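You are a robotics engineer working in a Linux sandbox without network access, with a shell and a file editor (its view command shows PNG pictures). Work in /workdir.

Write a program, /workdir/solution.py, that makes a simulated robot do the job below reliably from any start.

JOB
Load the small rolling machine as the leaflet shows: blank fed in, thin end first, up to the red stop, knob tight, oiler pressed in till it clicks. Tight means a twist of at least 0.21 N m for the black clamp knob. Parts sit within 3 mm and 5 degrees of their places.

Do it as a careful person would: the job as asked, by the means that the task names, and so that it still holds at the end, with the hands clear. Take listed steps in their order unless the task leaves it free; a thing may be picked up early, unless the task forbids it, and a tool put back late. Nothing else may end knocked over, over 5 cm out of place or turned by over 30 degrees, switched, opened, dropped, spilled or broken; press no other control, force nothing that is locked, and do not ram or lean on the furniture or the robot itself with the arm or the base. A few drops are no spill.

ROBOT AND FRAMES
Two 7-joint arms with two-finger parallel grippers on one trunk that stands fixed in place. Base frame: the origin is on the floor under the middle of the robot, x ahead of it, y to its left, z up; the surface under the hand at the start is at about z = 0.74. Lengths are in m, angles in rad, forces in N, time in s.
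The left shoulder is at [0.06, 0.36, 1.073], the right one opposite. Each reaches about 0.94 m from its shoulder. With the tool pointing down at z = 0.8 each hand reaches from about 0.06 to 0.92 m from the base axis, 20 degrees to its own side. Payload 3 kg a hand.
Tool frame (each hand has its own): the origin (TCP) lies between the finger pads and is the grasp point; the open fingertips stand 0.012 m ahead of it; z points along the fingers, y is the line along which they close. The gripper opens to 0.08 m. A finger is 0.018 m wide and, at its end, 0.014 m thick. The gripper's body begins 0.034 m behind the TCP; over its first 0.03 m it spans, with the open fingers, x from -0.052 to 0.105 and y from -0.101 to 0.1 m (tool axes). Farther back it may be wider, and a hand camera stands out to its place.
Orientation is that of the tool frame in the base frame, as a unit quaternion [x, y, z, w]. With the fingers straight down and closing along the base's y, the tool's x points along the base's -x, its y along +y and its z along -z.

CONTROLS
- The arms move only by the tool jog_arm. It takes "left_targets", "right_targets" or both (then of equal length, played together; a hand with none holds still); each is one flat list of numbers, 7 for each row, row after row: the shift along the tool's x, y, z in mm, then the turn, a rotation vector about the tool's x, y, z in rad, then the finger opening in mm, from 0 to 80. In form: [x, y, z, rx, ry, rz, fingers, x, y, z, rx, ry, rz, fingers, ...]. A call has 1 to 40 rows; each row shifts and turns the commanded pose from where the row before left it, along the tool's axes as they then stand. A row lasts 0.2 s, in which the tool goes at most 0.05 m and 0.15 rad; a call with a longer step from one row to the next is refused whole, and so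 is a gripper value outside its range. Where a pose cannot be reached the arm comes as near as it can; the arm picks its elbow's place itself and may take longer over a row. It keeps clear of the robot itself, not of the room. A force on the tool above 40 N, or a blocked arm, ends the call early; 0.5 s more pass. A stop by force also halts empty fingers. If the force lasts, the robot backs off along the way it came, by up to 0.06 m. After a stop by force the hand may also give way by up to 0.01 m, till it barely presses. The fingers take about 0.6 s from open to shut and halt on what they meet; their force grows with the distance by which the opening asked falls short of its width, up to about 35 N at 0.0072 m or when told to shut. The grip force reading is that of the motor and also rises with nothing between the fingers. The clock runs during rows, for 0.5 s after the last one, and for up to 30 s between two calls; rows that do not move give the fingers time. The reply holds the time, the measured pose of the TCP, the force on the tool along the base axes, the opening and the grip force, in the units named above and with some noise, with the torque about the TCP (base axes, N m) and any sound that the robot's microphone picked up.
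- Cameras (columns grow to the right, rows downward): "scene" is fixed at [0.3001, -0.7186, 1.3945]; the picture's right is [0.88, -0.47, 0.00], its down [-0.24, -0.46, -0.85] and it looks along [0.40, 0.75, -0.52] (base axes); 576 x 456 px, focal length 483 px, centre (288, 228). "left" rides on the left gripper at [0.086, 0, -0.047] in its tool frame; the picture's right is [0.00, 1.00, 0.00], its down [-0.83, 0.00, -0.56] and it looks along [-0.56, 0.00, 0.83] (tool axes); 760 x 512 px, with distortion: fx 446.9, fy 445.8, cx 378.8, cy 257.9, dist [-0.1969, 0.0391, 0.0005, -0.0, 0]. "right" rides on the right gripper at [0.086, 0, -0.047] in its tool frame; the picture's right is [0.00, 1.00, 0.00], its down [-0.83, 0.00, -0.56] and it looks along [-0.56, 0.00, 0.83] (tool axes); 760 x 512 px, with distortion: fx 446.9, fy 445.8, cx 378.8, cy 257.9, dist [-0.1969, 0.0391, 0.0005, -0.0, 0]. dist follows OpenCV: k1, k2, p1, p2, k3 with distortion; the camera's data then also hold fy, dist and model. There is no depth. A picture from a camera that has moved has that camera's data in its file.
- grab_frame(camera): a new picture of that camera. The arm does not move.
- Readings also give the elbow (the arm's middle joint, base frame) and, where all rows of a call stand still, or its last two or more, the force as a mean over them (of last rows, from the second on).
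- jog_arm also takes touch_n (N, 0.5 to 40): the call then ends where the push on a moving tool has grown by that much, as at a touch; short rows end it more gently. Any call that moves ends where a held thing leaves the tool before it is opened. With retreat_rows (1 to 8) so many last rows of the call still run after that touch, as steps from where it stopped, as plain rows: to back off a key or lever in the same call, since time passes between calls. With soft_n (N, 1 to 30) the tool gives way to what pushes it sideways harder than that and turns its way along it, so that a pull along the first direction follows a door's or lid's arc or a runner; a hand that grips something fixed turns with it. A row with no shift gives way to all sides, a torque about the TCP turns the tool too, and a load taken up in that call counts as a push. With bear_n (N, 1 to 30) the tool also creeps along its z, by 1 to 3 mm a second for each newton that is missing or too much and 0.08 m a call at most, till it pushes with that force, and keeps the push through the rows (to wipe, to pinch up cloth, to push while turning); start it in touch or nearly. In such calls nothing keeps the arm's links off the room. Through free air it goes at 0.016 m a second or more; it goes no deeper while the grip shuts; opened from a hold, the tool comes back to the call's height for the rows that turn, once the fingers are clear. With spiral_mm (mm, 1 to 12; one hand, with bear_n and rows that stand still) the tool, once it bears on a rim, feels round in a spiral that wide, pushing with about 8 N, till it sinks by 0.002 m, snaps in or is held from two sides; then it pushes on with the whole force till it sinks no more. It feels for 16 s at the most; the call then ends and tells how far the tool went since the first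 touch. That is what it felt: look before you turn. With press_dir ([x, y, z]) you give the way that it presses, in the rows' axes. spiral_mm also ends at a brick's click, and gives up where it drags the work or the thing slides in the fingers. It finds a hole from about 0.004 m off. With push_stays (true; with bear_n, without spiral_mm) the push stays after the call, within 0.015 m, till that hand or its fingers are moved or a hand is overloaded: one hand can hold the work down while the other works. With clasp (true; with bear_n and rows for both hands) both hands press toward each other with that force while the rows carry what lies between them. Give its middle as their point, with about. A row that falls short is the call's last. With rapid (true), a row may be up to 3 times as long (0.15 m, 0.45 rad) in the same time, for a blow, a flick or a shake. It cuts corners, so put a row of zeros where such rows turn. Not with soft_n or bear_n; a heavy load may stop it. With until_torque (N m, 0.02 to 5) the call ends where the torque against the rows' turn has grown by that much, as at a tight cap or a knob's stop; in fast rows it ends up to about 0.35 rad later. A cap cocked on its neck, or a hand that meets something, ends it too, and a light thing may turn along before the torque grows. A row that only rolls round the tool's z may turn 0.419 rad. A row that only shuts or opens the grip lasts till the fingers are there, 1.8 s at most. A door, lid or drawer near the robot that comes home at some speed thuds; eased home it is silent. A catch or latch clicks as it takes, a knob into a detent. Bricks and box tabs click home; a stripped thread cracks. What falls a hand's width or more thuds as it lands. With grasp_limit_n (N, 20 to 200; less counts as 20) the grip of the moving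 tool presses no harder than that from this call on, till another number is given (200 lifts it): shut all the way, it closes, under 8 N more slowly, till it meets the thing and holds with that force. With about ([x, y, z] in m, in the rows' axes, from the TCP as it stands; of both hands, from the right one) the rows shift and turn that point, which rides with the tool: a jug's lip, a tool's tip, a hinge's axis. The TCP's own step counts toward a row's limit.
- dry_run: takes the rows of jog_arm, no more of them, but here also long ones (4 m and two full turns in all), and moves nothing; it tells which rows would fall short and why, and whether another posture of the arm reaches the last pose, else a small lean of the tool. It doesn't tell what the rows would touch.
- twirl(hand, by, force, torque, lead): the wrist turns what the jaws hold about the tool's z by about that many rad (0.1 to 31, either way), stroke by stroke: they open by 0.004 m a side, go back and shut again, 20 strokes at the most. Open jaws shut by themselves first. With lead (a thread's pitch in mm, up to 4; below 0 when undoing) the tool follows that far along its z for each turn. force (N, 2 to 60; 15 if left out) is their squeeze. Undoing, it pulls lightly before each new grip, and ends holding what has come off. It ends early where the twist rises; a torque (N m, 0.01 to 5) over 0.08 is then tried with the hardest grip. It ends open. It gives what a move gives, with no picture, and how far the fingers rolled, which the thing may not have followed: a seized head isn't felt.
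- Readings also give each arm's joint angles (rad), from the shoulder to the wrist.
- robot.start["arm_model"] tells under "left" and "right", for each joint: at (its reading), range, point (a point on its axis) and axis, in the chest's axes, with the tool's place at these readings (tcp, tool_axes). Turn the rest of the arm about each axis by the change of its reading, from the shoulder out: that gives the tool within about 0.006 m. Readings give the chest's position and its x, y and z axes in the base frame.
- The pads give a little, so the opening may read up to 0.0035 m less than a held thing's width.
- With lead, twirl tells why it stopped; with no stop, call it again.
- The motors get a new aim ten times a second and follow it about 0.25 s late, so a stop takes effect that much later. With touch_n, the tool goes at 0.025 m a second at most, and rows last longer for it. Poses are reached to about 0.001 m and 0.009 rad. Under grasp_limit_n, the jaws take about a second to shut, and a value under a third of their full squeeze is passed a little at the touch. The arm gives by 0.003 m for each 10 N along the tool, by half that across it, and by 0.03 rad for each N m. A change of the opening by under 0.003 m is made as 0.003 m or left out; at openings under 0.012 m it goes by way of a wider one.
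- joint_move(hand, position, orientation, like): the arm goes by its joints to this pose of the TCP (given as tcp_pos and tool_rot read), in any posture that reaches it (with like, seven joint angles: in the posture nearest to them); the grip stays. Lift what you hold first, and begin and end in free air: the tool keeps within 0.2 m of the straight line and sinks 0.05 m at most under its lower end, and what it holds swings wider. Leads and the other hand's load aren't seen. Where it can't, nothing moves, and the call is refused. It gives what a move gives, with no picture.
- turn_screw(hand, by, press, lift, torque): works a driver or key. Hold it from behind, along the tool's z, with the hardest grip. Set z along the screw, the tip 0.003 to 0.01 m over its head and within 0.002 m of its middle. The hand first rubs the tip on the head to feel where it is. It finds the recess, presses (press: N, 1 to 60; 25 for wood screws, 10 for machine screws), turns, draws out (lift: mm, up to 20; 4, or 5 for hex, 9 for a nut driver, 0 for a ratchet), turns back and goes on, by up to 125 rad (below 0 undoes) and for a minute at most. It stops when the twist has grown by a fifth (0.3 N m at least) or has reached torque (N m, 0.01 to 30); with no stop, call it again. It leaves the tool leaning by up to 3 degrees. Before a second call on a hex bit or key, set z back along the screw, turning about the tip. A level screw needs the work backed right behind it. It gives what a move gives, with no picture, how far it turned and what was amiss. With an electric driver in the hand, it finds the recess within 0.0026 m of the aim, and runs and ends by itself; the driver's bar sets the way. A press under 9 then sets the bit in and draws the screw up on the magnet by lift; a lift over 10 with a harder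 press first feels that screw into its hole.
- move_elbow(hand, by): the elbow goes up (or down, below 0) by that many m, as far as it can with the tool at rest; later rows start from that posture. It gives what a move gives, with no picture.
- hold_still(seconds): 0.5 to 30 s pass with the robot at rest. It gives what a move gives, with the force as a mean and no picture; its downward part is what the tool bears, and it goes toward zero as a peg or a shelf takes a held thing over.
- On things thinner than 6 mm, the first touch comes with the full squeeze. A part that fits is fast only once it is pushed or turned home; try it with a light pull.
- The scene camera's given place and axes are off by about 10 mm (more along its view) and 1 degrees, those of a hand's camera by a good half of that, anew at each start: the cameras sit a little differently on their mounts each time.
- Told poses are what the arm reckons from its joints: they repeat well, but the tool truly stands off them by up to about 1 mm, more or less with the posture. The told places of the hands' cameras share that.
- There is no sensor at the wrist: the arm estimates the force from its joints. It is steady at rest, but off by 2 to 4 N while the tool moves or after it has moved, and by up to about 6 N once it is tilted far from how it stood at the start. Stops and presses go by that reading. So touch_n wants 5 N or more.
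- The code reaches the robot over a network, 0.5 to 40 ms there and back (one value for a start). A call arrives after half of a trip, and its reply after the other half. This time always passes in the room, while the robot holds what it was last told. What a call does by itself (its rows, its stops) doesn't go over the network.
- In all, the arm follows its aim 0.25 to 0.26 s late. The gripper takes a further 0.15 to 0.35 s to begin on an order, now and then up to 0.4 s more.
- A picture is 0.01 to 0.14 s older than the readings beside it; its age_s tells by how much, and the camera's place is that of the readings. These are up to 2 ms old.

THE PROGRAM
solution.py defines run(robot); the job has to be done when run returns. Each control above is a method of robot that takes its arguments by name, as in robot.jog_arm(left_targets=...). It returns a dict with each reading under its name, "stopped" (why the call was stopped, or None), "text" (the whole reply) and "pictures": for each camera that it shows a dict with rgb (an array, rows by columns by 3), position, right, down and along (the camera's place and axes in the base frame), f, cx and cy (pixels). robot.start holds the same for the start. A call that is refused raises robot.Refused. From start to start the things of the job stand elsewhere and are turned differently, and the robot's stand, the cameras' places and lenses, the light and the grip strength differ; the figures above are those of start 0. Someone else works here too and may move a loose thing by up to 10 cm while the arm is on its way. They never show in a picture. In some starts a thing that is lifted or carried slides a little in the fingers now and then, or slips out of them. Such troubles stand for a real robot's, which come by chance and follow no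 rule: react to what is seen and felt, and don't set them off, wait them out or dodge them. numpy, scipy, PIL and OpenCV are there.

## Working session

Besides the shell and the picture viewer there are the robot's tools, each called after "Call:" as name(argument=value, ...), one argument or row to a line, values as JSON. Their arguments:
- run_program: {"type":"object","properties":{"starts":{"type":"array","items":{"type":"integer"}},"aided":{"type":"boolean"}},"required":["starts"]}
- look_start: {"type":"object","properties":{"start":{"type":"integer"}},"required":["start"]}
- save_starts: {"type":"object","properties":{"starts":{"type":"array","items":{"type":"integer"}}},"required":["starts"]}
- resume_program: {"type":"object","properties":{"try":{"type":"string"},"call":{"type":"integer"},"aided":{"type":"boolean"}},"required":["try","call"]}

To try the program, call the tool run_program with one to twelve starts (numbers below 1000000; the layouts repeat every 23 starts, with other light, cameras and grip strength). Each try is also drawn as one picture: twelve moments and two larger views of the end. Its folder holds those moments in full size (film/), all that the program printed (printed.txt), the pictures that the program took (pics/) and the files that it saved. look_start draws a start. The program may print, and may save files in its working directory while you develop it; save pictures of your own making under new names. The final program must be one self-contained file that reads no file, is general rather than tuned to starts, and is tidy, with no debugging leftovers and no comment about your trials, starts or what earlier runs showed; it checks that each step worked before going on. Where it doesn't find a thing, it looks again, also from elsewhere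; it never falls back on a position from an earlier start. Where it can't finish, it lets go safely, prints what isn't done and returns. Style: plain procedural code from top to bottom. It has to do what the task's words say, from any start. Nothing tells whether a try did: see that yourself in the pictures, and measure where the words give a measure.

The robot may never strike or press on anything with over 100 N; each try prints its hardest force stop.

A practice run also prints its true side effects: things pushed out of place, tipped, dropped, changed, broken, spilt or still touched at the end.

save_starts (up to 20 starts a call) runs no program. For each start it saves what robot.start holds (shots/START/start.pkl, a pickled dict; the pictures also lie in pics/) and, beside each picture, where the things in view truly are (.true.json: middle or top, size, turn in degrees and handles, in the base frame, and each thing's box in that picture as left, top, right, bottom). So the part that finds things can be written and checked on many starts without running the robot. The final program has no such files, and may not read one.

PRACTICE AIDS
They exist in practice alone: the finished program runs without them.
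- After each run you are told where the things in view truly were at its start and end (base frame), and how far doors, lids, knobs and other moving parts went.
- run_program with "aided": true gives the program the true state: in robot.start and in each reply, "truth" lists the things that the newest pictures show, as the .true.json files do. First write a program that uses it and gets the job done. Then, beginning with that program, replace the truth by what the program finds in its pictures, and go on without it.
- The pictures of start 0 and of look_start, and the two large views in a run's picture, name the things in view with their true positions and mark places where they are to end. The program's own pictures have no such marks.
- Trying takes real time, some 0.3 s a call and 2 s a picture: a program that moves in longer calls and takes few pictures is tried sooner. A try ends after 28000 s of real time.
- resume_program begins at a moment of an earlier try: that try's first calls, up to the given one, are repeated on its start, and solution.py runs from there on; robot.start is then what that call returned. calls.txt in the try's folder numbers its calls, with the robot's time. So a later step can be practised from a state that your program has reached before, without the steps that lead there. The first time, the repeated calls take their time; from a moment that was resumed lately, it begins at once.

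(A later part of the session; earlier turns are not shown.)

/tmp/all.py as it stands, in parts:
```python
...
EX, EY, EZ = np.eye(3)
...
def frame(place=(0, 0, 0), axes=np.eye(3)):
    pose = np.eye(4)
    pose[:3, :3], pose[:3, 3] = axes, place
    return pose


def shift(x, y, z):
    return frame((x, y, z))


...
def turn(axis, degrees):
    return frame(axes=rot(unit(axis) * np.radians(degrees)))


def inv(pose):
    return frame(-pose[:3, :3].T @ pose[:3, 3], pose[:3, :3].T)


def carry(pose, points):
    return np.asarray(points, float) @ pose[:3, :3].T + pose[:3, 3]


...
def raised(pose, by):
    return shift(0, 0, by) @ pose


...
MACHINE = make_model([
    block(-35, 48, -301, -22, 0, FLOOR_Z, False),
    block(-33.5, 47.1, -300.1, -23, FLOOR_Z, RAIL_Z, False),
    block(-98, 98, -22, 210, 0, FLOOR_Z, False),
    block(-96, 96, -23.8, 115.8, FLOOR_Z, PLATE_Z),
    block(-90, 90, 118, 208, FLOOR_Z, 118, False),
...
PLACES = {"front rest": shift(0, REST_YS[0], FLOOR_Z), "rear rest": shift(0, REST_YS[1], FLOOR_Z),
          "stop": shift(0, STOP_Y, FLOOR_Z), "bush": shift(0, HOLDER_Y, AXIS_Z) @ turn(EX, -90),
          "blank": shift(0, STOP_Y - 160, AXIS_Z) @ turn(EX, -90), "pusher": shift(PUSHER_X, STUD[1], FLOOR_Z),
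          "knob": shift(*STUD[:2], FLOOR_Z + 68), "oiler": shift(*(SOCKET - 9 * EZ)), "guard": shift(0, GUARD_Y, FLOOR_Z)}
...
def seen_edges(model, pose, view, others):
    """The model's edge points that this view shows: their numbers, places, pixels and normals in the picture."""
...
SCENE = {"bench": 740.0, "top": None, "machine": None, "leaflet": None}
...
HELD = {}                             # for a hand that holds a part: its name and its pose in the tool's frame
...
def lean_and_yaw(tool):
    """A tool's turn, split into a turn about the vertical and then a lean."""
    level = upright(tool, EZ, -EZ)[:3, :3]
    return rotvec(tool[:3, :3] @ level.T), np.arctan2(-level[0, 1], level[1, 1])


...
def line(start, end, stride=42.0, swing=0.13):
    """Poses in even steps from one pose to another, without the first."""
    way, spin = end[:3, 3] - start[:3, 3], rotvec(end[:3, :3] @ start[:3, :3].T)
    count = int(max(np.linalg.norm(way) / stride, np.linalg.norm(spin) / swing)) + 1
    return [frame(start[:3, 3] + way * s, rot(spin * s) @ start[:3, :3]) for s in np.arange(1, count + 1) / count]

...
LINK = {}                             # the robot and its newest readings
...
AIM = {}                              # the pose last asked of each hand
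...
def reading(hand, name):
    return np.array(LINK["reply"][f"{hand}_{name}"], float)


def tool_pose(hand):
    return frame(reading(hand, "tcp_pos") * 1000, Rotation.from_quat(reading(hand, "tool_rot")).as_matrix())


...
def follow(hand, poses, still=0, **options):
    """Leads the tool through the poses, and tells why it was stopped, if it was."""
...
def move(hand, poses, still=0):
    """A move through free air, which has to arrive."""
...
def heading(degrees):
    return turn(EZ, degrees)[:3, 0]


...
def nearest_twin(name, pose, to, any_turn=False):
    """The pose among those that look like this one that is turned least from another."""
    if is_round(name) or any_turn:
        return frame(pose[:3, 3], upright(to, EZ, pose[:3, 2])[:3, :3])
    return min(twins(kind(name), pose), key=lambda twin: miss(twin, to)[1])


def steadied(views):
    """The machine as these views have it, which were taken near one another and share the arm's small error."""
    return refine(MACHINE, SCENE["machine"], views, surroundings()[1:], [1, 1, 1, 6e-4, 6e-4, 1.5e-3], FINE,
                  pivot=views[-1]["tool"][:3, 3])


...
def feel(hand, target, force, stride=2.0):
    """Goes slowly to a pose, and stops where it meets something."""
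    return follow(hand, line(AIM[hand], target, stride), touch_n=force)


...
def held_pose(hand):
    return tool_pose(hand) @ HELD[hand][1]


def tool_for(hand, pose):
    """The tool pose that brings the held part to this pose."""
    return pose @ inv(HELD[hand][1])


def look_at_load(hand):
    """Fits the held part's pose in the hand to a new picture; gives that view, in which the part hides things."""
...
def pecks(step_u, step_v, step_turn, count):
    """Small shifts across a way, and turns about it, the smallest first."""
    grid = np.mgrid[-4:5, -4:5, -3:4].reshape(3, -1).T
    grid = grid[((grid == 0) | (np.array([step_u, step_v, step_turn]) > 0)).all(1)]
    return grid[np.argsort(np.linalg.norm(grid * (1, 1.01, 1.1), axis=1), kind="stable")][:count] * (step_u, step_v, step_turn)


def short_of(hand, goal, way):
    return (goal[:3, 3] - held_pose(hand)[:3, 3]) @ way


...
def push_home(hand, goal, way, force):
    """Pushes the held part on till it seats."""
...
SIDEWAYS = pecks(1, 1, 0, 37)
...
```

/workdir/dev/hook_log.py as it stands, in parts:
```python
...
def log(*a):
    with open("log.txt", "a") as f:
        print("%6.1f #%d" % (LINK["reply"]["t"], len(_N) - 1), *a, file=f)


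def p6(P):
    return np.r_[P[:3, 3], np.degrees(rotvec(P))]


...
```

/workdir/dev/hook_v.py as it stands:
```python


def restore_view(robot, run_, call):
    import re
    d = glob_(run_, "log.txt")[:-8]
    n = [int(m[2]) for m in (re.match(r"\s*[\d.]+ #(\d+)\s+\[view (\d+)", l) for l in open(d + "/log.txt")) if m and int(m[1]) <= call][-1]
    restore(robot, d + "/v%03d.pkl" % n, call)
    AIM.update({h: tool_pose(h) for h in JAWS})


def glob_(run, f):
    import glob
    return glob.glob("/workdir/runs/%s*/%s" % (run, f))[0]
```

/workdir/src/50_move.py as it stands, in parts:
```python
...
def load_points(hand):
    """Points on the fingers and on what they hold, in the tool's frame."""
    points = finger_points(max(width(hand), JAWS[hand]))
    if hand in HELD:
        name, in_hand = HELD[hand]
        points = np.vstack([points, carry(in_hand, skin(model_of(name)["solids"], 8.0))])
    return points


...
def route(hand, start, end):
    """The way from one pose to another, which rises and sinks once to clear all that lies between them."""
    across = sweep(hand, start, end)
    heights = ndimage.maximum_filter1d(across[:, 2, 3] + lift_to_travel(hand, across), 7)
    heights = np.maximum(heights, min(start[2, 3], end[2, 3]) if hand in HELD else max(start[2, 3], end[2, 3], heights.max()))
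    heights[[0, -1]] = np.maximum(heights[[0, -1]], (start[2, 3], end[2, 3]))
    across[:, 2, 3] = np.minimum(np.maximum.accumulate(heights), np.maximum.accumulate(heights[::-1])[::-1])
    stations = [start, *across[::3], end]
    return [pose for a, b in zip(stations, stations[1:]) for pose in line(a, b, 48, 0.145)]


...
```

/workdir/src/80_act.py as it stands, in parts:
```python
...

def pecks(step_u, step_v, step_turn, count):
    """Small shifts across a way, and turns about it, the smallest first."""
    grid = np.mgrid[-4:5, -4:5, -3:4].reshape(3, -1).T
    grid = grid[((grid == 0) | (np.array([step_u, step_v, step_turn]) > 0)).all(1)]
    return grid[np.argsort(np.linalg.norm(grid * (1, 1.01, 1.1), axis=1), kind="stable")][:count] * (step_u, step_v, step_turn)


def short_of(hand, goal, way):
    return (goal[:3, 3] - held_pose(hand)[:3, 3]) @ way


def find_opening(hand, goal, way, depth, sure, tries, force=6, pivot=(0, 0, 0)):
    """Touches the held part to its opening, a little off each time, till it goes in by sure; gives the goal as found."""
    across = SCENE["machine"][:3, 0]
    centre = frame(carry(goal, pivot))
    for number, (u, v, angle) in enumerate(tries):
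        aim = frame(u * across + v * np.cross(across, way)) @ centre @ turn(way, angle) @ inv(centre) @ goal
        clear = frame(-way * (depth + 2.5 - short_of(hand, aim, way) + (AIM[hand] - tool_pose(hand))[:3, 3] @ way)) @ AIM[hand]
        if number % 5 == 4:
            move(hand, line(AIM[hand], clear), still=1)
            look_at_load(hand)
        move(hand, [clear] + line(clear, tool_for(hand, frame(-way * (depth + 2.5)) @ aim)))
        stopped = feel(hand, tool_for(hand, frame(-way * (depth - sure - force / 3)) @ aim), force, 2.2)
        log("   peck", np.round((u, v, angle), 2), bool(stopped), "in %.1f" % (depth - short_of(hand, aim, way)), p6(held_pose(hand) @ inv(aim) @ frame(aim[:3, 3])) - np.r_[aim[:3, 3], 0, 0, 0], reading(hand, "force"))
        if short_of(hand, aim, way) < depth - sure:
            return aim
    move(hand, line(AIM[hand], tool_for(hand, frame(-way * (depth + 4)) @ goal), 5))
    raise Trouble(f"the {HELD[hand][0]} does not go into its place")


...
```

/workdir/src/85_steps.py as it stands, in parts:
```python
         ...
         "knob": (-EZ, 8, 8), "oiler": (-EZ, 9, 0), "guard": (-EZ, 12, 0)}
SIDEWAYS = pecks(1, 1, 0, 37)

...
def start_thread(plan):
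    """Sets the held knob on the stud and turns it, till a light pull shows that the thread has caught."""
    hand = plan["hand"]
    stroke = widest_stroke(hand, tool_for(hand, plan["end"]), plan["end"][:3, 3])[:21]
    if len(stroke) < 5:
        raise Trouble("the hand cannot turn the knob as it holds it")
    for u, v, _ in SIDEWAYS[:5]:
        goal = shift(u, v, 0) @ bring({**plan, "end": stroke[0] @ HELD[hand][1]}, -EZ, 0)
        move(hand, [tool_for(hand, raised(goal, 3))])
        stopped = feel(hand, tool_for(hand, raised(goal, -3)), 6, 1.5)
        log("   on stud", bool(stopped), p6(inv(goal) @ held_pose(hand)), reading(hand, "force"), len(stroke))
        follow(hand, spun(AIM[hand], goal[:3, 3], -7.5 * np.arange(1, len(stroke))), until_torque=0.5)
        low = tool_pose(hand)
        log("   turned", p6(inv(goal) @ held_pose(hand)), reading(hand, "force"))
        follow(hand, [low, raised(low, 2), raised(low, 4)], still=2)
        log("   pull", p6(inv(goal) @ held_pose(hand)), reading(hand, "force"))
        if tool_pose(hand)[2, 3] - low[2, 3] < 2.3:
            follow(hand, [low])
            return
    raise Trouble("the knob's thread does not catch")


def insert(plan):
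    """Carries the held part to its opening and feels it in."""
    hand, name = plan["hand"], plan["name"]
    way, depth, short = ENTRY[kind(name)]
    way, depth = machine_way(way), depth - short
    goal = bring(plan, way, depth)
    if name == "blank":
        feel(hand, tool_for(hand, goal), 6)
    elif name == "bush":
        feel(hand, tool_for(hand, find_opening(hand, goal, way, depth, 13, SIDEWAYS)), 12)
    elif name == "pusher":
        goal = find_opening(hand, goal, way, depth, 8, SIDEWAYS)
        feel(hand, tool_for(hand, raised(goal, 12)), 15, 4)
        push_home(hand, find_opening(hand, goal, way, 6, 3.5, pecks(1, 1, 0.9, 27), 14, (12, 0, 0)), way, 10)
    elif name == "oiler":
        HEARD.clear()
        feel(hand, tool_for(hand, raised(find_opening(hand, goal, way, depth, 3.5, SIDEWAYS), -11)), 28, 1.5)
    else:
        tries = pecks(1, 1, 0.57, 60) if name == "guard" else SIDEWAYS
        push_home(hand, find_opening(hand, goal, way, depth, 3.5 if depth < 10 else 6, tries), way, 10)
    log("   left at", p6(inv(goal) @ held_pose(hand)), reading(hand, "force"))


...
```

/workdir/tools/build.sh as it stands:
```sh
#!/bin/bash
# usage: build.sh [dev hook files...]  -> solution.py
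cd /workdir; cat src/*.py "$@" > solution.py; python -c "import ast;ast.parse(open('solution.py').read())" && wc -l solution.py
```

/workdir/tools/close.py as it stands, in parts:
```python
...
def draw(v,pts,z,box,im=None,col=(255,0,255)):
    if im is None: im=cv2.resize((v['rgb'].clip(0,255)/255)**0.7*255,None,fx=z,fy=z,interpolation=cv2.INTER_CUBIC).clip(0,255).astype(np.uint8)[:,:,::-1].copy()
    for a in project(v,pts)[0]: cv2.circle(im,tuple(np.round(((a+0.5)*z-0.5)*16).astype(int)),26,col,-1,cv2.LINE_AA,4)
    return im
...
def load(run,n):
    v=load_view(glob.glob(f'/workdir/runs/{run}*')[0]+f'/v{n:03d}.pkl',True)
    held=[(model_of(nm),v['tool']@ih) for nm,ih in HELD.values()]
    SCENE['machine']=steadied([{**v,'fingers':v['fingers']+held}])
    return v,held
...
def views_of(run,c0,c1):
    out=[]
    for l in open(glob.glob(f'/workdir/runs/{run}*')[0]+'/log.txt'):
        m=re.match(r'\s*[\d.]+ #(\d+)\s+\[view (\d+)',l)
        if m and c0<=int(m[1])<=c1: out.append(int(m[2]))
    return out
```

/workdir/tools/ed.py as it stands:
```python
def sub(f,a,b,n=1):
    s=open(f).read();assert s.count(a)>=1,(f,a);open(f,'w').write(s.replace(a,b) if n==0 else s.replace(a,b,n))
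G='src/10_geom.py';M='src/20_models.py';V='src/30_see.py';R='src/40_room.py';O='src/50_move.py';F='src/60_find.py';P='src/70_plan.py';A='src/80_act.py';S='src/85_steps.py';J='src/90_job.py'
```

```bash
cd /workdir; tools/lg 030_start41 "#517 off" 150 | head -9; cat > /tmp/e.py <<'E'
exec(open('/workdir/tools/ed.py').read())
sub(A,'''def find_opening(hand, goal, way, depth, sure, tries, force=6, pivot=(0, 0, 0)):
    """Touches the held part to its opening, a little off each time, till it goes in by sure; gives the goal as found."""
    across = SCENE["machine"][:3, 0]
    centre = frame(carry(goal, pivot))
    for number, (u, v, angle) in enumerate(tries):
        aim = frame(u * across + v * np.cross(across, way)) @ centre @ turn(way, angle) @ inv(centre) @ goal
''','''def rub_in(hand, goal, press):
    """Presses the held part down on its rim by so many mm and rubs it round in growing circles, till it sinks."""
    on_rim, centre = tool_pose(hand), frame(goal[:3, 3])
    for steps in np.arange(48).reshape(-1, 8):
        follow(hand, [frame(heading(40 * k) * (1.3 + k / 24) - EZ * press) @ centre @ turn(EZ, 0.8 * np.sin(1.7 * k))
                      @ inv(centre) @ on_rim for k in steps])
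        log("   rub", p6(inv(goal) @ held_pose(hand)))
        if tool_pose(hand)[2, 3] < on_rim[2, 3] - 0.6 * press:
            break
    follow(hand, [raised(tool_pose(hand), -press)])


def find_opening(hand, goal, way, depth, sure, tries, press=0):
    """Touches the held part to its opening, a little off each time, till it goes in by sure; gives the goal as found."""
    across = SCENE["machine"][:3, 0]
    for number, (u, v) in enumerate(tries):
        aim = frame(u * across + v * np.cross(across, way)) @ goal
''')
sub(A,'if number % 5 == 4:','if number % 5 == 4 or number and press:')
sub(A,'frame(-way * (depth - sure - force / 3)) @ aim), force, 2.2)','frame(-way * (depth - sure - 2)) @ aim), 6, 2.2)')
sub(A,'np.round((u, v, angle), 2)','np.round((u, v), 2)')
sub(A,'''        if short_of(hand, aim, way) < depth - sure:
            return aim
''','''        if press and short_of(hand, aim, way) > depth - sure:
            rub_in(hand, aim, press)
            aim = frame(way * short_of(hand, aim, way)) @ held_pose(hand)
        if short_of(hand, aim, way) < depth - sure:
            return aim
''')
s=open(A).read()
a=s.index('def pecks(');b=s.index('def short_of')
open(A,'w').write(s[:a]+s[b:])
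sub(S,'SIDEWAYS = pecks(1, 1, 0, 37)','SIDEWAYS = sorted(product(range(-3, 4), repeat=2), key=lambda shifts: np.hypot(*shifts))[:37]')
sub(S,'for u, v, _ in SIDEWAYS[:5]:','for u, v in SIDEWAYS[:5]:')
sub(S,'pecks(1, 1, 0.9, 27), 14, (12, 0, 0)), way, 10)','[(0, 0)] * 5, 5), way, 10)')
sub(S,'''    else:
        tries = pecks(1, 1, 0.57, 60) if name == "guard" else SIDEWAYS
        push_home(hand, find_opening(hand, goal, way, depth, 3.5 if depth < 10 else 6, tries), way, 10)
''','''    elif name == "stop":
        push_home(hand, find_opening(hand, goal, way, depth, 6, SIDEWAYS), way, 10)
    else:
        push_home(hand, find_opening(hand, goal, way, depth, 3.5, SIDEWAYS[:9], 3.5), way, 10)
''')
sub(O,'''    heights = np.maximum(heights, min(start[2, 3], end[2, 3]) if hand in HELD else max(start[2, 3], end[2, 3], heights.max()))
    heights[[0, -1]] = np.maximum(heights[[0, -1]], (start[2, 3], end[2, 3]))
''','''    if hand in HELD:
        heights[[0, -1]] = np.maximum(heights[[0, -1]], (start[2, 3], end[2, 3]))
    else:
        heights = np.maximum(heights.max(), across[:, 2, 3])
''')
E
python /tmp/e.py; cat > dev/hook_b.py <<'E'


def run(robot):
    restore_view(robot, "030_start41", 521)
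    hand = list(HELD)[0]
    way = -EZ
    rng = np.random.default_rng(0)
    machine = steadied([look_at_load(hand)])
    goal = nearest_twin("guard", machine @ PLACES["guard"], held_pose(hand))
    print(lean_and_yaw(tool_pose(hand)), reading(hand, "grip_force"))
    for press in (2.5, 4):
      for n in range(6):
        dx, dy, yaw = rng.uniform(-1, 1, 3) * (1.5, 1.5, 0.4)
        aim = shift(dx, dy, 0) @ goal @ turn(EZ, yaw)
        t0 = LINK["reply"]["t"]; h0 = HELD[hand][1]
        log("trial", press, dx, dy, yaw)
        try:
            g = find_opening(hand, aim, way, 12, 3.5, [(0, 0)], press); ok = True
        except Trouble: ok = False
        print(press, np.round((dx, dy, yaw), 1), ok, "%.0f s" % (LINK["reply"]["t"] - t0), p6(inv(goal) @ held_pose(hand)), end=" ")
        move(hand, line(AIM[hand], tool_for(hand, raised(goal, 17)), 3), still=1)
        look_at_load(hand)
        print(p6(HELD[hand][1] @ inv(h0))[3:])
E
tools/build.sh dev/hook_log.py dev/hook_v.py dev/hook_b.py
```

```text
 907.9 #517 off [86.64 0.17]
 914.2 #521 in hand guard 0.49 0.49 [-0.11 0.37 0.16 0.05 0.02 0.09] [-0.12 0.35 0.17 0.05 0.05 0.08]
 914.2 #521 machine [-1.12 0.11 -0.11] [-0.03 -0. -0.02]
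 914.2 #521 off [1.13 0.21]
 917.1 #523 peck [0. 0. 0.] True in -0.1 [0.15 -0.06 12.13 -0.06 -0.22 0.27] [-0.8 -0.2 1.1]
 919.5 #525 peck [-1. 0. 0.] True in -0.6 [-0.18 0.17 12.63 -0.05 -0.06 0.34] [-0.2 -0.2 0.]
 922.0 #527 peck [1. 0. 0.] True in -0.5 [-0.18 0.07 12.53 -0.05 -0.06 0.34] [-0.3 0.9 -0.6]
 924.3 #529 peck [0. -1. 0.] True in -0.0 [-0.29 0.19 12.04 -0.19 -0.01 0.23] [0.8 1.3 0.9]
 925.3 #531 in hand guard 0.49 0.50 [-0.11 -0.12 0.01 0. 0.06 0.22] [-0.14 -0.17 0.04 -0.01 0.14 0.17]
2341 solution.py
```

Call:
resume_program(
  try="runs/030_start41",
  call=521,
)

```text
start 41: the program ran to its end; ended at 1095 s after 111 calls; force stops 0; side effects: die guard is still touched; picture: runs/034_start41/film.png
truly, at the start (base frame, m): green vee rest middle [0.669, -0.044, 0.769], turned -92.0 degrees; green vee rest middle [0.652, -0.15, 0.769], turned 43.0 degrees; red depth stop middle [0.613, 0.153, 0.796], turned -55.0 degrees; bronze guide bush middle [0.646, 0.036, 0.756], turned -30.0 degrees; short steel blank middle [0.735, -0.12, 0.766], turned -90.0 degrees; blue pusher block middle [0.659, -0.322, 0.774], turned -150.0 degrees; clear die guard middle [0.855, -0.261, 0.803], turned 96.0 degrees; black clamp knob middle [0.609, -0.063, 0.752], turned -78.0 degrees; brass drip oiler middle [0.578, 0.101, 0.752], turned 167.0 degrees
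truly, at the end (base frame, m): green vee rest middle [0.835, -0.098, 0.785], turned -90.0 degrees; green vee rest middle [0.835, -0.002, 0.785], turned 90.0 degrees; red depth stop middle [0.835, 0.19, 0.812], turned -90.0 degrees; bronze guide bush middle [0.835, 0.087, 0.81], turned -90.0 degrees; short steel blank middle [0.835, 0.029, 0.81], turned -90.0 degrees; blue pusher block middle [0.846, -0.149, 0.79], turned -90.0 degrees; clear die guard middle [0.833, 0.141, 0.835], turned -90.0 degrees; black clamp knob middle [0.858, -0.158, 0.836], turned -149.0 degrees; brass drip oiler middle [0.835, 0.093, 0.864], turned -171.0 degrees; leaflet middle [1.089, -0.146, 0.873], turned -84.0 degrees
(array([ 0.3 , -0.17, -0.  ]), np.float64(1.0408095336457992)) 29.9
2.5 [ 0.4 -0.7 -0.4] False 18 s [ 0.55 -0.77 15.77  0.43  0.14 -0.2 ] [-0.18  1.42  0.29]
2.5 [-1.5  0.9  0.3] False 9 s [-1.04  0.53 16.67  0.02  0.01  0.71] [ 0.18  0.06 -0.14]
2.5 [0.3 0.7 0. ] False 20 s [ 0.04  0.55 15.7   0.23  0.12  0.23] [ 0.23  2.37 -0.18]
2.5 [ 1.3  0.9 -0.4] False 8 s [ 1.65  1.74 15.5   0.01  0.1  -0.09] [-0.14  0.02  0.75]
2.5 [ 1.1 -1.4  0.2] False 20 s [ 1.32 -0.62 14.85  0.17 -0.09  0.44] [0.02 2.17 0.39]
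2.5 [-1.   1.1  0. ] True 5 s [-0.58  0.86  8.3  -0.12  0.06  0.18] [0.11 0.02 0.04]
4 [-0.6 -0.2 -0.4] True 5 s [-0.03  0.08  8.46 -0.02 -0.1  -0.33] [0.03 0.04 0.1 ]
4 [-1.1  0.5  0.1] True 18 s [ 1.92  1.74  8.01 -0.47 -0.71 -0.51] [ 0.03  2.5  -0.08]
4 [ 0.3 -0.3  0.4] False 9 s [ 0.22  0.62 15.39  0.15 -0.04  0.29] [ 0.04  1.66 -0.79]
4 [1.4 0.6 0.1] False 15 s [ 1.67  0.26 15.71 -0.04 -0.16  0.3 ] [ 0.38  2.22 -0.08]
4 [ 0.6 -0.3 -0.3] False 20 s [ 0.41  0.68 15.25  0.34  0.1  -0.3 ] [-0.05  2.1  -0.36]
4 [ 0.7  0.1 -0.2] False 19 s [ 1.75  0.06 15.92  0.36 -0.11  0.03] [ 0.24  4.26 -0.72]
```

```bash
cd /workdir; tools/lg 034_start41 "" 120 | head -56; cat > /tmp/a.py <<'E'
exec(open('/workdir/tools/close.py').read())
n=views_of('030_start41',531,531)[0]
v,held=load('030_start41',n)
im=None
for (m,p),col in zip([held[0],(MACHINE,SCENE['machine'])],[(255,0,255),(0,255,255)]):
    _,pts,_,_=seen_edges(m,p,v,[])
    im=draw(v,pts,3,None,im,col)
cv2.imwrite('/tmp/o.png',cv2.resize(im,None,fx=0.6,fy=0.6,interpolation=cv2.INTER_AREA))
E
python /tmp/a.py
```

```text
 914.2 #522 in hand guard 0.48 0.48 [-0.02 0.1 0.21 0.06 0.01 0.09] [-0.02 0.09 0.22 0.06 0.03 0.09]
 914.2 #522 trial 2.5 0.4108850619643629 -0.6906398587083891 -0.36722118085104427
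 917.4 #524 peck [0 0] True in 0.2 [0.66 -0.83 11.77 -0.17 -0.21 0.16] [0.2 -0.3 0.5]
 919.6 #525 rub [1.12 -2.31 11.66 0.03 -0.38 0.31]
 921.7 #526 rub [0.44 -1.87 11.66 0.2 -0.43 0.38]
 923.9 #527 rub [0.54 -1.06 11.36 0.01 -0.72 0.84]
 926.0 #528 rub [0.92 -0.82 10.87 -0.45 -0.86 0.88]
 928.4 #529 rub [1.06 0.79 10.36 -0.26 -0.65 -0.12]
 930.5 #530 rub [1.94 0.26 10.77 -0.42 -0.6 -0.18]
 933.7 #534 in hand guard 0.19 0.26 [0.1 0.25 -0.81 -0.05 -0. 0.23] [2.25 0.11 0.94 0.16 1.3 0.55]
 933.7 #534 slid guard 0.33 [0.18 0.23 -1.57 -0.18 1.42 0.29]
 933.7 #534 trial 2.5 -1.4504170934144127 0.9398107176008172 0.3302044618221774
 938.6 #536 peck [0 0] True in -2.8 [-0.51 0.01 14.77 -0.01 0.12 0.29] [0.1 1.3 -1.1]
 940.7 #537 rub [-0.36 -1.66 12.48 0.04 0.33 0.01]
 943.6 #541 in hand guard 0.35 0.38 [-0.31 -0.12 0.3 0.18 0.06 -0.14] [-1.33 0.68 1.5 -0.09 0.18 -0.4]
 943.6 #541 slid guard 0.40 [-3.64 -0.15 4.14 0.18 1.59 -1.17]
 943.6 #541 trial 2.5 0.3199073273015396 0.6884896829519952 0.034899993172338294
 948.8 #543 peck [0 0] True in -0.1 [-0.45 -0.17 12.11 -0.23 0.01 0.08] [-0.6 0.3 -0.2]
 951.0 #544 rub [0.11 -1.84 11.81 -0.36 -0.17 -0.12]
 953.3 #545 rub [-0.04 -2.56 11.81 -0.36 -0.38 0.52]
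 955.5 #546 rub [-0.69 -0. 11.6 -0.19 -0.41 0.43]
 957.6 #547 rub [-0.28 0.74 11. -0.31 -0.51 0.67]
 959.8 #548 rub [0.35 1.81 10.9 -0.19 -0.78 0.11]
 961.9 #549 rub [1.24 1.58 11.31 -0.55 -0.39 -0.54]
 964.7 #553 in hand guard 0.23 0.31 [0.01 1.29 0.12 -0.04 0.04 0.14] [1.58 -0.42 2. 0.07 1.5 0.24]
 964.7 #553 slid guard 0.32 [-0.06 -0.97 -0.42 0.23 2.37 -0.18]
 964.7 #553 trial 2.5 1.3052172713633046 0.9475606623645965 -0.3978091998638815
 969.3 #555 peck [0 0] True in -2.6 [0.59 -0.06 14.59 0.14 -0.11 0.34] [-1.7 -1. -1.7]
 971.5 #556 rub [-0.26 -1.59 12.49 0.47 -0.18 0.26]
 974.1 #560 in hand guard 0.34 0.35 [0.53 0.65 -0.18 -0.14 0.02 0.75] [-0.88 1.31 1.61 -0.28 0.68 0.12]
 974.1 #560 slid guard 0.37 [-7.5 -0.34 7.63 0.08 1.17 0.04]
 974.1 #560 trial 2.5 1.072212829762708 -1.399243274083607 0.18372435714395527
 979.5 #562 peck [0 0] True in -0.4 [-0.59 -0.39 12.45 -0.01 -0.17 0.06] [-1.2 -0.5 -1.4]
 981.6 #563 rub [-0.02 -2.32 12.24 0.02 -0.41 -0.08]
 983.8 #564 rub [-0.5 -2.7 11.85 -0.16 -0.59 0.65]
 985.9 #565 rub [-0.65 -1.11 11.54 -0.01 -0.67 0.81]
 988.0 #566 rub [-0.07 -0.06 11.35 -0.24 -0.9 0.58]
 990.2 #567 rub [0.9 1.26 11.15 -0.13 -0.94 0.22]
 992.4 #568 rub [1.18 1.21 11.46 -0.36 -0.6 -0.32]
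 995.0 #572 in hand guard 0.17 0.31 [0.6 -0.14 0.52 0.03 0.02 0.16] [2.26 -0.16 2.19 0.02 2.17 0.39]
 995.0 #572 slid guard 0.31 [2.26 -0.16 2.19 0.02 2.17 0.39]
 995.0 #572 trial 2.5 -0.973033138192323 1.0895367670496596 0.03316897619927337
1000.1 #574 peck [0 0] False in 3.7 [0.39 -0.22 8.3 -0.12 0.06 0.15] [1. -0.3 0.3]
1001.7 #576 in hand guard 0.27 0.30 [0.09 0.01 -0.12 0.11 0.02 0.04] [-1.44 0.15 0.57 0.06 0.94 -0.7]
1001.7 #576 slid guard 0.30 [-1.44 0.15 0.57 0.06 0.94 -0.7]
1001.7 #576 trial 4 -0.6008643283878456 -0.23193833640702466 -0.37734426308362967
1006.9 #578 peck [0 0] False in 3.5 [0.57 0.32 8.46 -0.02 -0.1 0.04] [-0.6 2.8 3.1]
1008.5 #580 in hand guard 0.26 0.29 [0.06 0.13 -0.29 0.03 0.04 0.1] [-1.36 0.21 0.31 0.06 1.03 -0.59]
1008.5 #580 slid guard 0.29 [-1.36 0.21 0.31 0.06 1.03 -0.59]
1008.5 #580 trial 4 -1.127150170501308 0.511873244080891 0.11775160925940008
1013.2 #582 peck [0 0] False in 3.4 [0.35 -0.12 8.6 -0.06 0.02 -0.17] [-1.1 0.9 2.]
1015.4 #583 rub [1.24 -1.54 8.49 -0.03 -0.32 -0.6]
1017.5 #584 rub [0.48 -2.55 8.41 -0.41 -0.37 0.04]
1019.6 #585 rub [0.45 -0.95 8.1 -0.25 -0.34 0.48]
1021.8 #586 rub [1.48 0.03 7.89 -0.22 -0.84 0.39]
1023.9 #587 rub [1.82 1.63 7.5 -0.32 -0.68 -0.18]
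```

View /tmp/o.png

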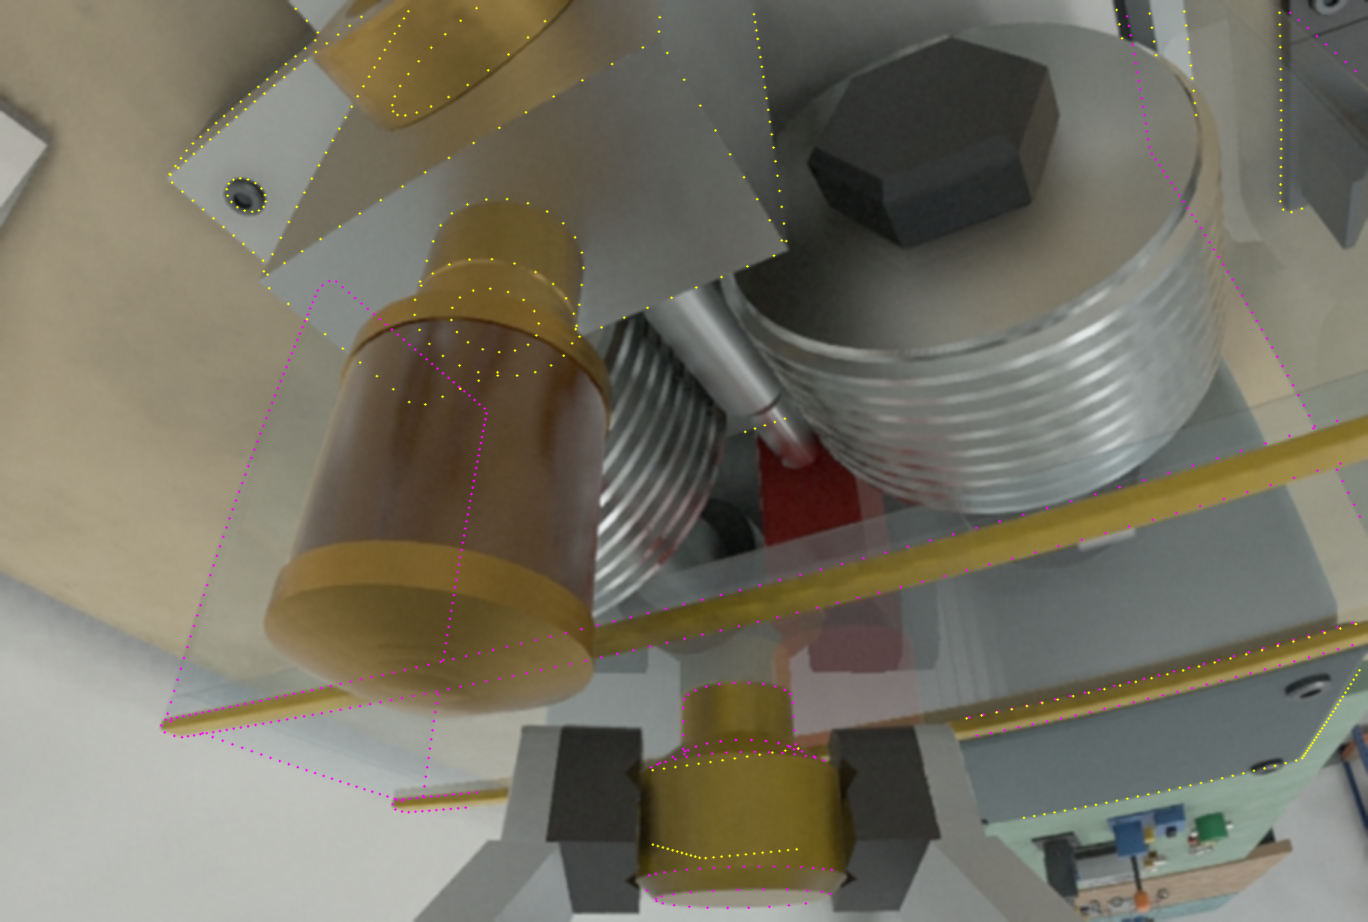

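```bash
cd /workdir; cat > dev/hook_b.py <<'E'


def run(robot):
    restore_view(robot, "030_start41", 521)
    hand = list(HELD)[0]
    way = -EZ
    rng = np.random.default_rng(0)
    machine = steadied([look_at_load(hand)])
    goal = nearest_twin("guard", machine @ PLACES["guard"], held_pose(hand))
    for press, side in ((1, 1), (1, -1), (2, 1), (2, -1), (1.5, 1), (1.5, -1)):
        aim = shift(-2.2 * side, 0, 0) @ goal
        h0 = HELD[hand][1]
        move(hand, line(AIM[hand], tool_for(hand, raised(aim, 14.5))))
        feel(hand, tool_for(hand, raised(aim, 6.5)), 6, 2.2)
        follow(hand, [], still=1)
        top = tool_pose(hand); out = []
        print(press, side, "rim", p6(inv(goal) @ held_pose(hand)), "aim", AIM[hand][2, 3] - top[2, 3])
        for k in range(0, 8):
            follow(hand, [shift(side * k, 0, -press) @ top])
            r = p6(inv(goal) @ held_pose(hand)); out.append("%.1f/%.1f" % (r[0], r[2]))
            if tool_pose(hand)[2, 3] < top[2, 3] - 0.7 * press: break
        here = tool_pose(hand)
        follow(hand, [here])
        feel(hand, raised(here, -6), 6, 2)
        print("   ", " ".join(out), "then", p6(inv(goal) @ held_pose(hand)), reading(hand, "force"), end=" ")
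        move(hand, line(AIM[hand], tool_for(hand, raised(held_pose(hand), 17 - (inv(goal) @ held_pose(hand))[2, 3])), 3), still=1)
        look_at_load(hand)
        print(p6(HELD[hand][1] @ inv(h0))[3:])
E
tools/build.sh dev/hook_log.py dev/hook_v.py dev/hook_b.py
```

```text
2346 solution.py
```

Call:
resume_program(
  try="runs/030_start41",
  call=521,
)

```text
start 41: the program ran to its end; ended at 986 s after 79 calls; force stops 0; side effects: die guard is still touched; picture: runs/035_start41/film.png
truly, at the start (base frame, m): green vee rest middle [0.669, -0.044, 0.769], turned -92.0 degrees; green vee rest middle [0.652, -0.15, 0.769], turned 43.0 degrees; red depth stop middle [0.613, 0.153, 0.796], turned -55.0 degrees; bronze guide bush middle [0.646, 0.036, 0.756], turned -30.0 degrees; short steel blank middle [0.735, -0.12, 0.766], turned -90.0 degrees; blue pusher block middle [0.659, -0.322, 0.774], turned -150.0 degrees; clear die guard middle [0.855, -0.261, 0.803], turned 96.0 degrees; black clamp knob middle [0.609, -0.063, 0.752], turned -78.0 degrees; brass drip oiler middle [0.578, 0.101, 0.752], turned 167.0 degrees
truly, at the end (base frame, m): green vee rest middle [0.835, -0.098, 0.785], turned -90.0 degrees; green vee rest middle [0.835, -0.002, 0.785], turned 90.0 degrees; red depth stop middle [0.835, 0.19, 0.812], turned -90.0 degrees; bronze guide bush middle [0.835, 0.087, 0.81], turned -90.0 degrees; short steel blank middle [0.835, 0.029, 0.81], turned -90.0 degrees; blue pusher block middle [0.846, -0.149, 0.79], turned -90.0 degrees; clear die guard middle [0.834, 0.144, 0.835], turned -90.0 degrees; black clamp knob middle [0.858, -0.158, 0.836], turned -149.0 degrees; brass drip oiler middle [0.835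, 0.093, 0.864], turned -171.0 degrees; leaflet middle [1.089, -0.146, 0.873], turned -84.0 degrees
1 1 rim [-1.53 -0.1  12.05  0.08 -0.09  0.28] aim -0.02864037664448915
    -1.3/12.0 -0.2/11.9 -0.2/11.8 0.4/11.0 then [ 0.79  1.12 10.07  0.39  0.43  0.7 ] [ 2.1  0.6 -0.5] [-0.11  1.02  0.3 ]
1 -1 rim [ 3.18 -0.06 12.15  0.14 -0.13  0.02] aim -0.03656378788912207
    3.2/12.2 2.3/12.4 1.3/12.1 0.3/12.1 -0.4/12.1 -0.5/12.3 -0.6/13.1 -1.4/13.8 then [-2.75 -0.5  12.94  0.18 -0.55  0.37] [-0.9 -0.5 -1.9] [0.12 0.1  0.16]
2 1 rim [-1.79 -0.23 12.1   0.14 -0.24  0.24] aim -0.06978366875307529
    -1.8/12.0 -0.6/12.3 -0.5/12.3 0.5/11.8 0.9/11.0 2.3/10.6 then [2.1  1.53 9.61 0.37 0.1  0.83] [0.6 1.7 1.2] [-0.22  1.78  0.45]
2 -1 rim [ 1.81 -0.12 12.23 -0.03  0.02  0.03] aim -0.016364803825581475
    2.0/12.2 1.2/12.3 -0.3/9.6 then [-0.03 -0.18  3.43  0.09  0.09 -0.05] [-1.4 -0.3 -2.3] [ 0.1  -0.01 -0.03]
1.5 1 rim [-2.18 -0.45 12.15 -0.07 -0.07  0.02] aim -0.033817619788351294
    -2.2/12.2 -1.3/12.1 -0.6/12.2 0.7/12.0 1.3/12.1 1.1/12.3 1.4/12.7 1.6/12.9 then [ 1.65 -0.94 12.66 -0.26  0.21  0.15] [-2.3  0.2 -0.9] [0.02 0.26 0.3 ]
1.5 -1 rim [ 2.1  -0.24 12.47  0.12 -0.06 -0.2 ] aim 0.030579105267634077
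    2.2/12.4 1.0/12.4 -0.1/12.1 -0.2/12.1 -1.2/11.5 -1.6/11.5 -2.1/11.0 then [-1.93  0.27  4.16  0.23 -0.28 -0.07] [-1.4  0.1 -0.6] [ 0.27 -0.16 -0.36]
```

```bash
cd /workdir; cat > dev/hook_b.py <<'E'


def run(robot):
    restore_view(robot, "030_start41", 521)
    hand = list(HELD)[0]
    way = -EZ
    rng = np.random.default_rng(0)
    machine = steadied([look_at_load(hand)])
    goal = nearest_twin("guard", machine @ PLACES["guard"], held_pose(hand))
    for amp, step in ((1.4, 40), (1.4, 72), (2.0, 72)):
      for dx in (0.5, -1.0, 1.2, -1.6):
        aim = shift(dx, 0, 0) @ goal
        h0 = HELD[hand][1]
        move(hand, line(AIM[hand], tool_for(hand, raised(aim, 14.5))))
        feel(hand, tool_for(hand, raised(aim, 6.5)), 6, 2.2)
        top = tool_pose(hand); out = []
        r = p6(inv(goal) @ held_pose(hand))
        print(amp, step, "rim %.1f/%.1f" % (r[0], r[2]), end=" ")
        if r[2] > 10:
          for ks in np.arange(30).reshape(-1, 10):
            follow(hand, [shift(amp * np.sin(np.radians(step * k)), 0, -0.5 - k / 10) @ top for k in ks])
            r = p6(inv(goal) @ held_pose(hand)); out.append("%.1f/%.1f" % (r[0], r[2]))
            if tool_pose(hand)[2, 3] < top[2, 3] - 2: break
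          here = tool_pose(hand)
          follow(hand, [here])
          feel(hand, raised(here, -6), 6, 2)
        print("   ", " ".join(out), "then", p6(inv(goal) @ held_pose(hand)), end=" ")
        move(hand, line(AIM[hand], tool_for(hand, raised(held_pose(hand), 17 - (inv(goal) @ held_pose(hand))[2, 3])), 3), still=1)
        look_at_load(hand)
        print(p6(HELD[hand][1] @ inv(h0))[3:])
E
tools/build.sh dev/hook_log.py dev/hook_v.py dev/hook_b.py
```

```text
2348 solution.py
```

Call:
resume_program(
  try="runs/030_start41",
  call=521,
)

```text
start 41: the program ran to its end; ended at 1055 s after 94 calls; force stops 0; side effects: die guard is still touched; picture: runs/036_start41/film.png
truly, at the start (base frame, m): green vee rest middle [0.669, -0.044, 0.769], turned -92.0 degrees; green vee rest middle [0.652, -0.15, 0.769], turned 43.0 degrees; red depth stop middle [0.613, 0.153, 0.796], turned -55.0 degrees; bronze guide bush middle [0.646, 0.036, 0.756], turned -30.0 degrees; short steel blank middle [0.735, -0.12, 0.766], turned -90.0 degrees; blue pusher block middle [0.659, -0.322, 0.774], turned -150.0 degrees; clear die guard middle [0.855, -0.261, 0.803], turned 96.0 degrees; black clamp knob middle [0.609, -0.063, 0.752], turned -78.0 degrees; brass drip oiler middle [0.578, 0.101, 0.752], turned 167.0 degrees
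truly, at the end (base frame, m): green vee rest middle [0.835, -0.098, 0.785], turned -90.0 degrees; green vee rest middle [0.835, -0.002, 0.785], turned 90.0 degrees; red depth stop middle [0.835, 0.19, 0.812], turned -90.0 degrees; bronze guide bush middle [0.835, 0.087, 0.81], turned -90.0 degrees; short steel blank middle [0.835, 0.029, 0.81], turned -90.0 degrees; blue pusher block middle [0.846, -0.149, 0.79], turned -90.0 degrees; clear die guard middle [0.836, 0.138, 0.836], turned -90.0 degrees; black clamp knob middle [0.858, -0.158, 0.836], turned -149.0 degrees; brass drip oiler middle [0.835, 0.093, 0.864], turned -171.0 degrees; leaflet middle [1.089, -0.146, 0.873], turned -84.0 degrees
1.4 40 rim 0.2/11.7     -0.5/11.5 0.0/10.7 0.5/10.3 then [1.6  2.14 9.37 0.68 0.23 0.44] [-0.24  1.6   0.39]
1.4 40 rim -0.9/7.3      then [-0.93  0.13  7.32  0.07  0.08  0.13] [0.09 0.04 0.01]
1.4 40 rim 2.2/12.1     1.8/12.1 3.5/12.0 4.3/12.1 then [ 4.74 -1.26 12.06 -0.    0.02  0.1 ] [0.1  0.02 0.15]
1.4 40 rim -1.0/6.0      then [-0.97 -0.59  5.98 -0.03  0.01 -0.08] [-0.01 -0.14 -0.15]
1.4 72 rim 0.7/6.6      then [ 0.65  0.68  6.61  0.01 -0.    0.08] [ 0.02 -0.06  0.06]
1.4 72 rim -0.7/11.8     -0.5/10.3 -0.6/9.8 -0.6/8.4 then [-0.6   0.25  2.64  0.38  0.54  0.14] [0.14 0.   0.11]
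1.4 72 rim 3.3/11.7     2.8/11.8 3.2/11.9 4.0/11.8 then [ 5.29 -3.2  11.91  0.27 -0.1  -0.12] [0.11 0.14 0.34]
1.4 72 rim 0.7/12.0     0.5/12.0 1.2/12.1 1.1/12.1 then [ 1.39 -3.65 12.27 -0.01 -0.21  0.31] [0.05 0.22 0.21]
2.0 72 rim 0.3/10.9     0.4/11.1 0.8/10.5 1.1/10.2 then [ 0.87  1.56 10.07  0.59  0.38  0.25] [-0.2   1.44  0.08]
2.0 72 rim -0.4/11.9     -0.0/11.7 0.5/11.1 0.5/10.7 then [ 0.96  1.12 10.54  0.42  0.04  0.38] [-0.17  1.19  0.23]
2.0 72 rim 2.0/12.2     0.8/12.2 0.9/12.2 0.9/12.4 then [ 1.02 -3.1  12.16  0.63  0.02  0.32] [0.39 0.24 0.28]
2.0 72 rim -0.7/12.0     -0.4/12.0 -0.3/11.7 0.3/11.3 then [ 0.96 -3.23 11.74  0.22 -0.42 -0.01] [ 0.26  1.39 -0.02]
```

```bash
cd /workdir; cat > dev/hook_b.py <<'E'


def run(robot):
    restore_view(robot, "030_start41", 521)
    hand = list(HELD)[0]
    rng = np.random.default_rng(0)
    machine = steadied([look_at_load(hand)])
    goal = nearest_twin("guard", machine @ PLACES["guard"], held_pose(hand))
    def at(x, z): return tool_for(hand, shift(x, 0, 12 + z) @ goal)
    for side in (1, -1):
      h0 = HELD[hand][1]
      for dx in np.arange(-2.0, 1.3, 0.3):
        move(hand, [raised(AIM[hand], 15.5 - (inv(goal) @ AIM[hand] @ HELD[hand][1])[2, 3]), at(dx - 2 * side, 3.5)])
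        move(hand, [at(dx - 2 * side, 3.5)])
        a, b = at(dx + 0.6 * side, -1), at(dx + 0.6 * side, -6)
        st = follow(hand, line(AIM[hand], a, 1.4) + line(a, b, 2.2), touch_n=6)
        r = p6(inv(goal) @ held_pose(hand))
        print("%d %.1f: %.1f %.1f in %.1f %s" % (side, dx, r[0], r[1], 12 - r[2], "T" if st else ""), end=" | ")
      move(hand, [raised(AIM[hand], 15.5 - (inv(goal) @ AIM[hand] @ HELD[hand][1])[2, 3])], still=1)
      look_at_load(hand)
      print(p6(HELD[hand][1] @ inv(h0))[3:])
E
tools/build.sh dev/hook_log.py dev/hook_v.py dev/hook_b.py
```

```text
2339 solution.py
```

Call:
resume_program(
  try="runs/030_start41",
  call=521,
)

```text
start 41: the program ran to its end; ended at 998 s after 71 calls; force stops 0; side effects: die guard is still touched; picture: runs/037_start41/film.png
truly, at the start (base frame, m): green vee rest middle [0.669, -0.044, 0.769], turned -92.0 degrees; green vee rest middle [0.652, -0.15, 0.769], turned 43.0 degrees; red depth stop middle [0.613, 0.153, 0.796], turned -55.0 degrees; bronze guide bush middle [0.646, 0.036, 0.756], turned -30.0 degrees; short steel blank middle [0.735, -0.12, 0.766], turned -90.0 degrees; blue pusher block middle [0.659, -0.322, 0.774], turned -150.0 degrees; clear die guard middle [0.855, -0.261, 0.803], turned 96.0 degrees; black clamp knob middle [0.609, -0.063, 0.752], turned -78.0 degrees; brass drip oiler middle [0.578, 0.101, 0.752], turned 167.0 degrees
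truly, at the end (base frame, m): green vee rest middle [0.835, -0.098, 0.785], turned -90.0 degrees; green vee rest middle [0.835, -0.002, 0.785], turned 90.0 degrees; red depth stop middle [0.835, 0.19, 0.812], turned -90.0 degrees; bronze guide bush middle [0.835, 0.087, 0.81], turned -90.0 degrees; short steel blank middle [0.835, 0.029, 0.81], turned -90.0 degrees; blue pusher block middle [0.846, -0.149, 0.79], turned -90.0 degrees; clear die guard middle [0.835, 0.144, 0.834], turned -90.0 degrees; black clamp knob middle [0.858, -0.158, 0.836], turned -149.0 degrees; brass drip oiler middle [0.835, 0.093, 0.864], turned -171.0 degrees; leaflet middle [1.089, -0.146, 0.873], turned -84.0 degrees
1 -2.0: -0.8 -0.5 in -0.0 T | 1 -1.7: -0.5 0.6 in 6.3  | 1 -1.4: -0.0 -1.1 in 0.1 T | 1 -1.1: -0.9 0.5 in 6.0  | 1 -0.8: 0.3 0.7 in 0.9 T | 1 -0.5: 1.2 -0.9 in -0.4 T | 1 -0.2: 1.2 -0.5 in -0.5 T | 1 0.1: 1.1 -0.3 in -0.6 T | 1 0.4: 1.1 -0.6 in -0.5 T | 1 0.7: 3.3 -0.2 in -0.2 T | 1 1.0: 3.0 0.1 in -0.7 T | [0.04 0.14 0.44]
-1 -2.0: -1.4 -0.1 in -0.5 T | -1 -1.7: -2.0 -0.6 in -0.6 T | -1 -1.4: -1.7 0.0 in -0.6 T | -1 -1.1: -1.1 -0.8 in -0.5 T | -1 -0.8: -0.4 0.1 in -0.2 T | -1 -0.5: -0.3 -0.3 in -0.7 T | -1 -0.2: -0.4 0.5 in -0.1 T | -1 0.1: -0.2 0.5 in -0.0 T | -1 0.4: -0.0 0.6 in 0.4 T | -1 0.7: 0.0 1.1 in 0.5 T | -1 1.0: 1.1 -0.0 in -0.5 T | [0.06 0.68 0.07]
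```

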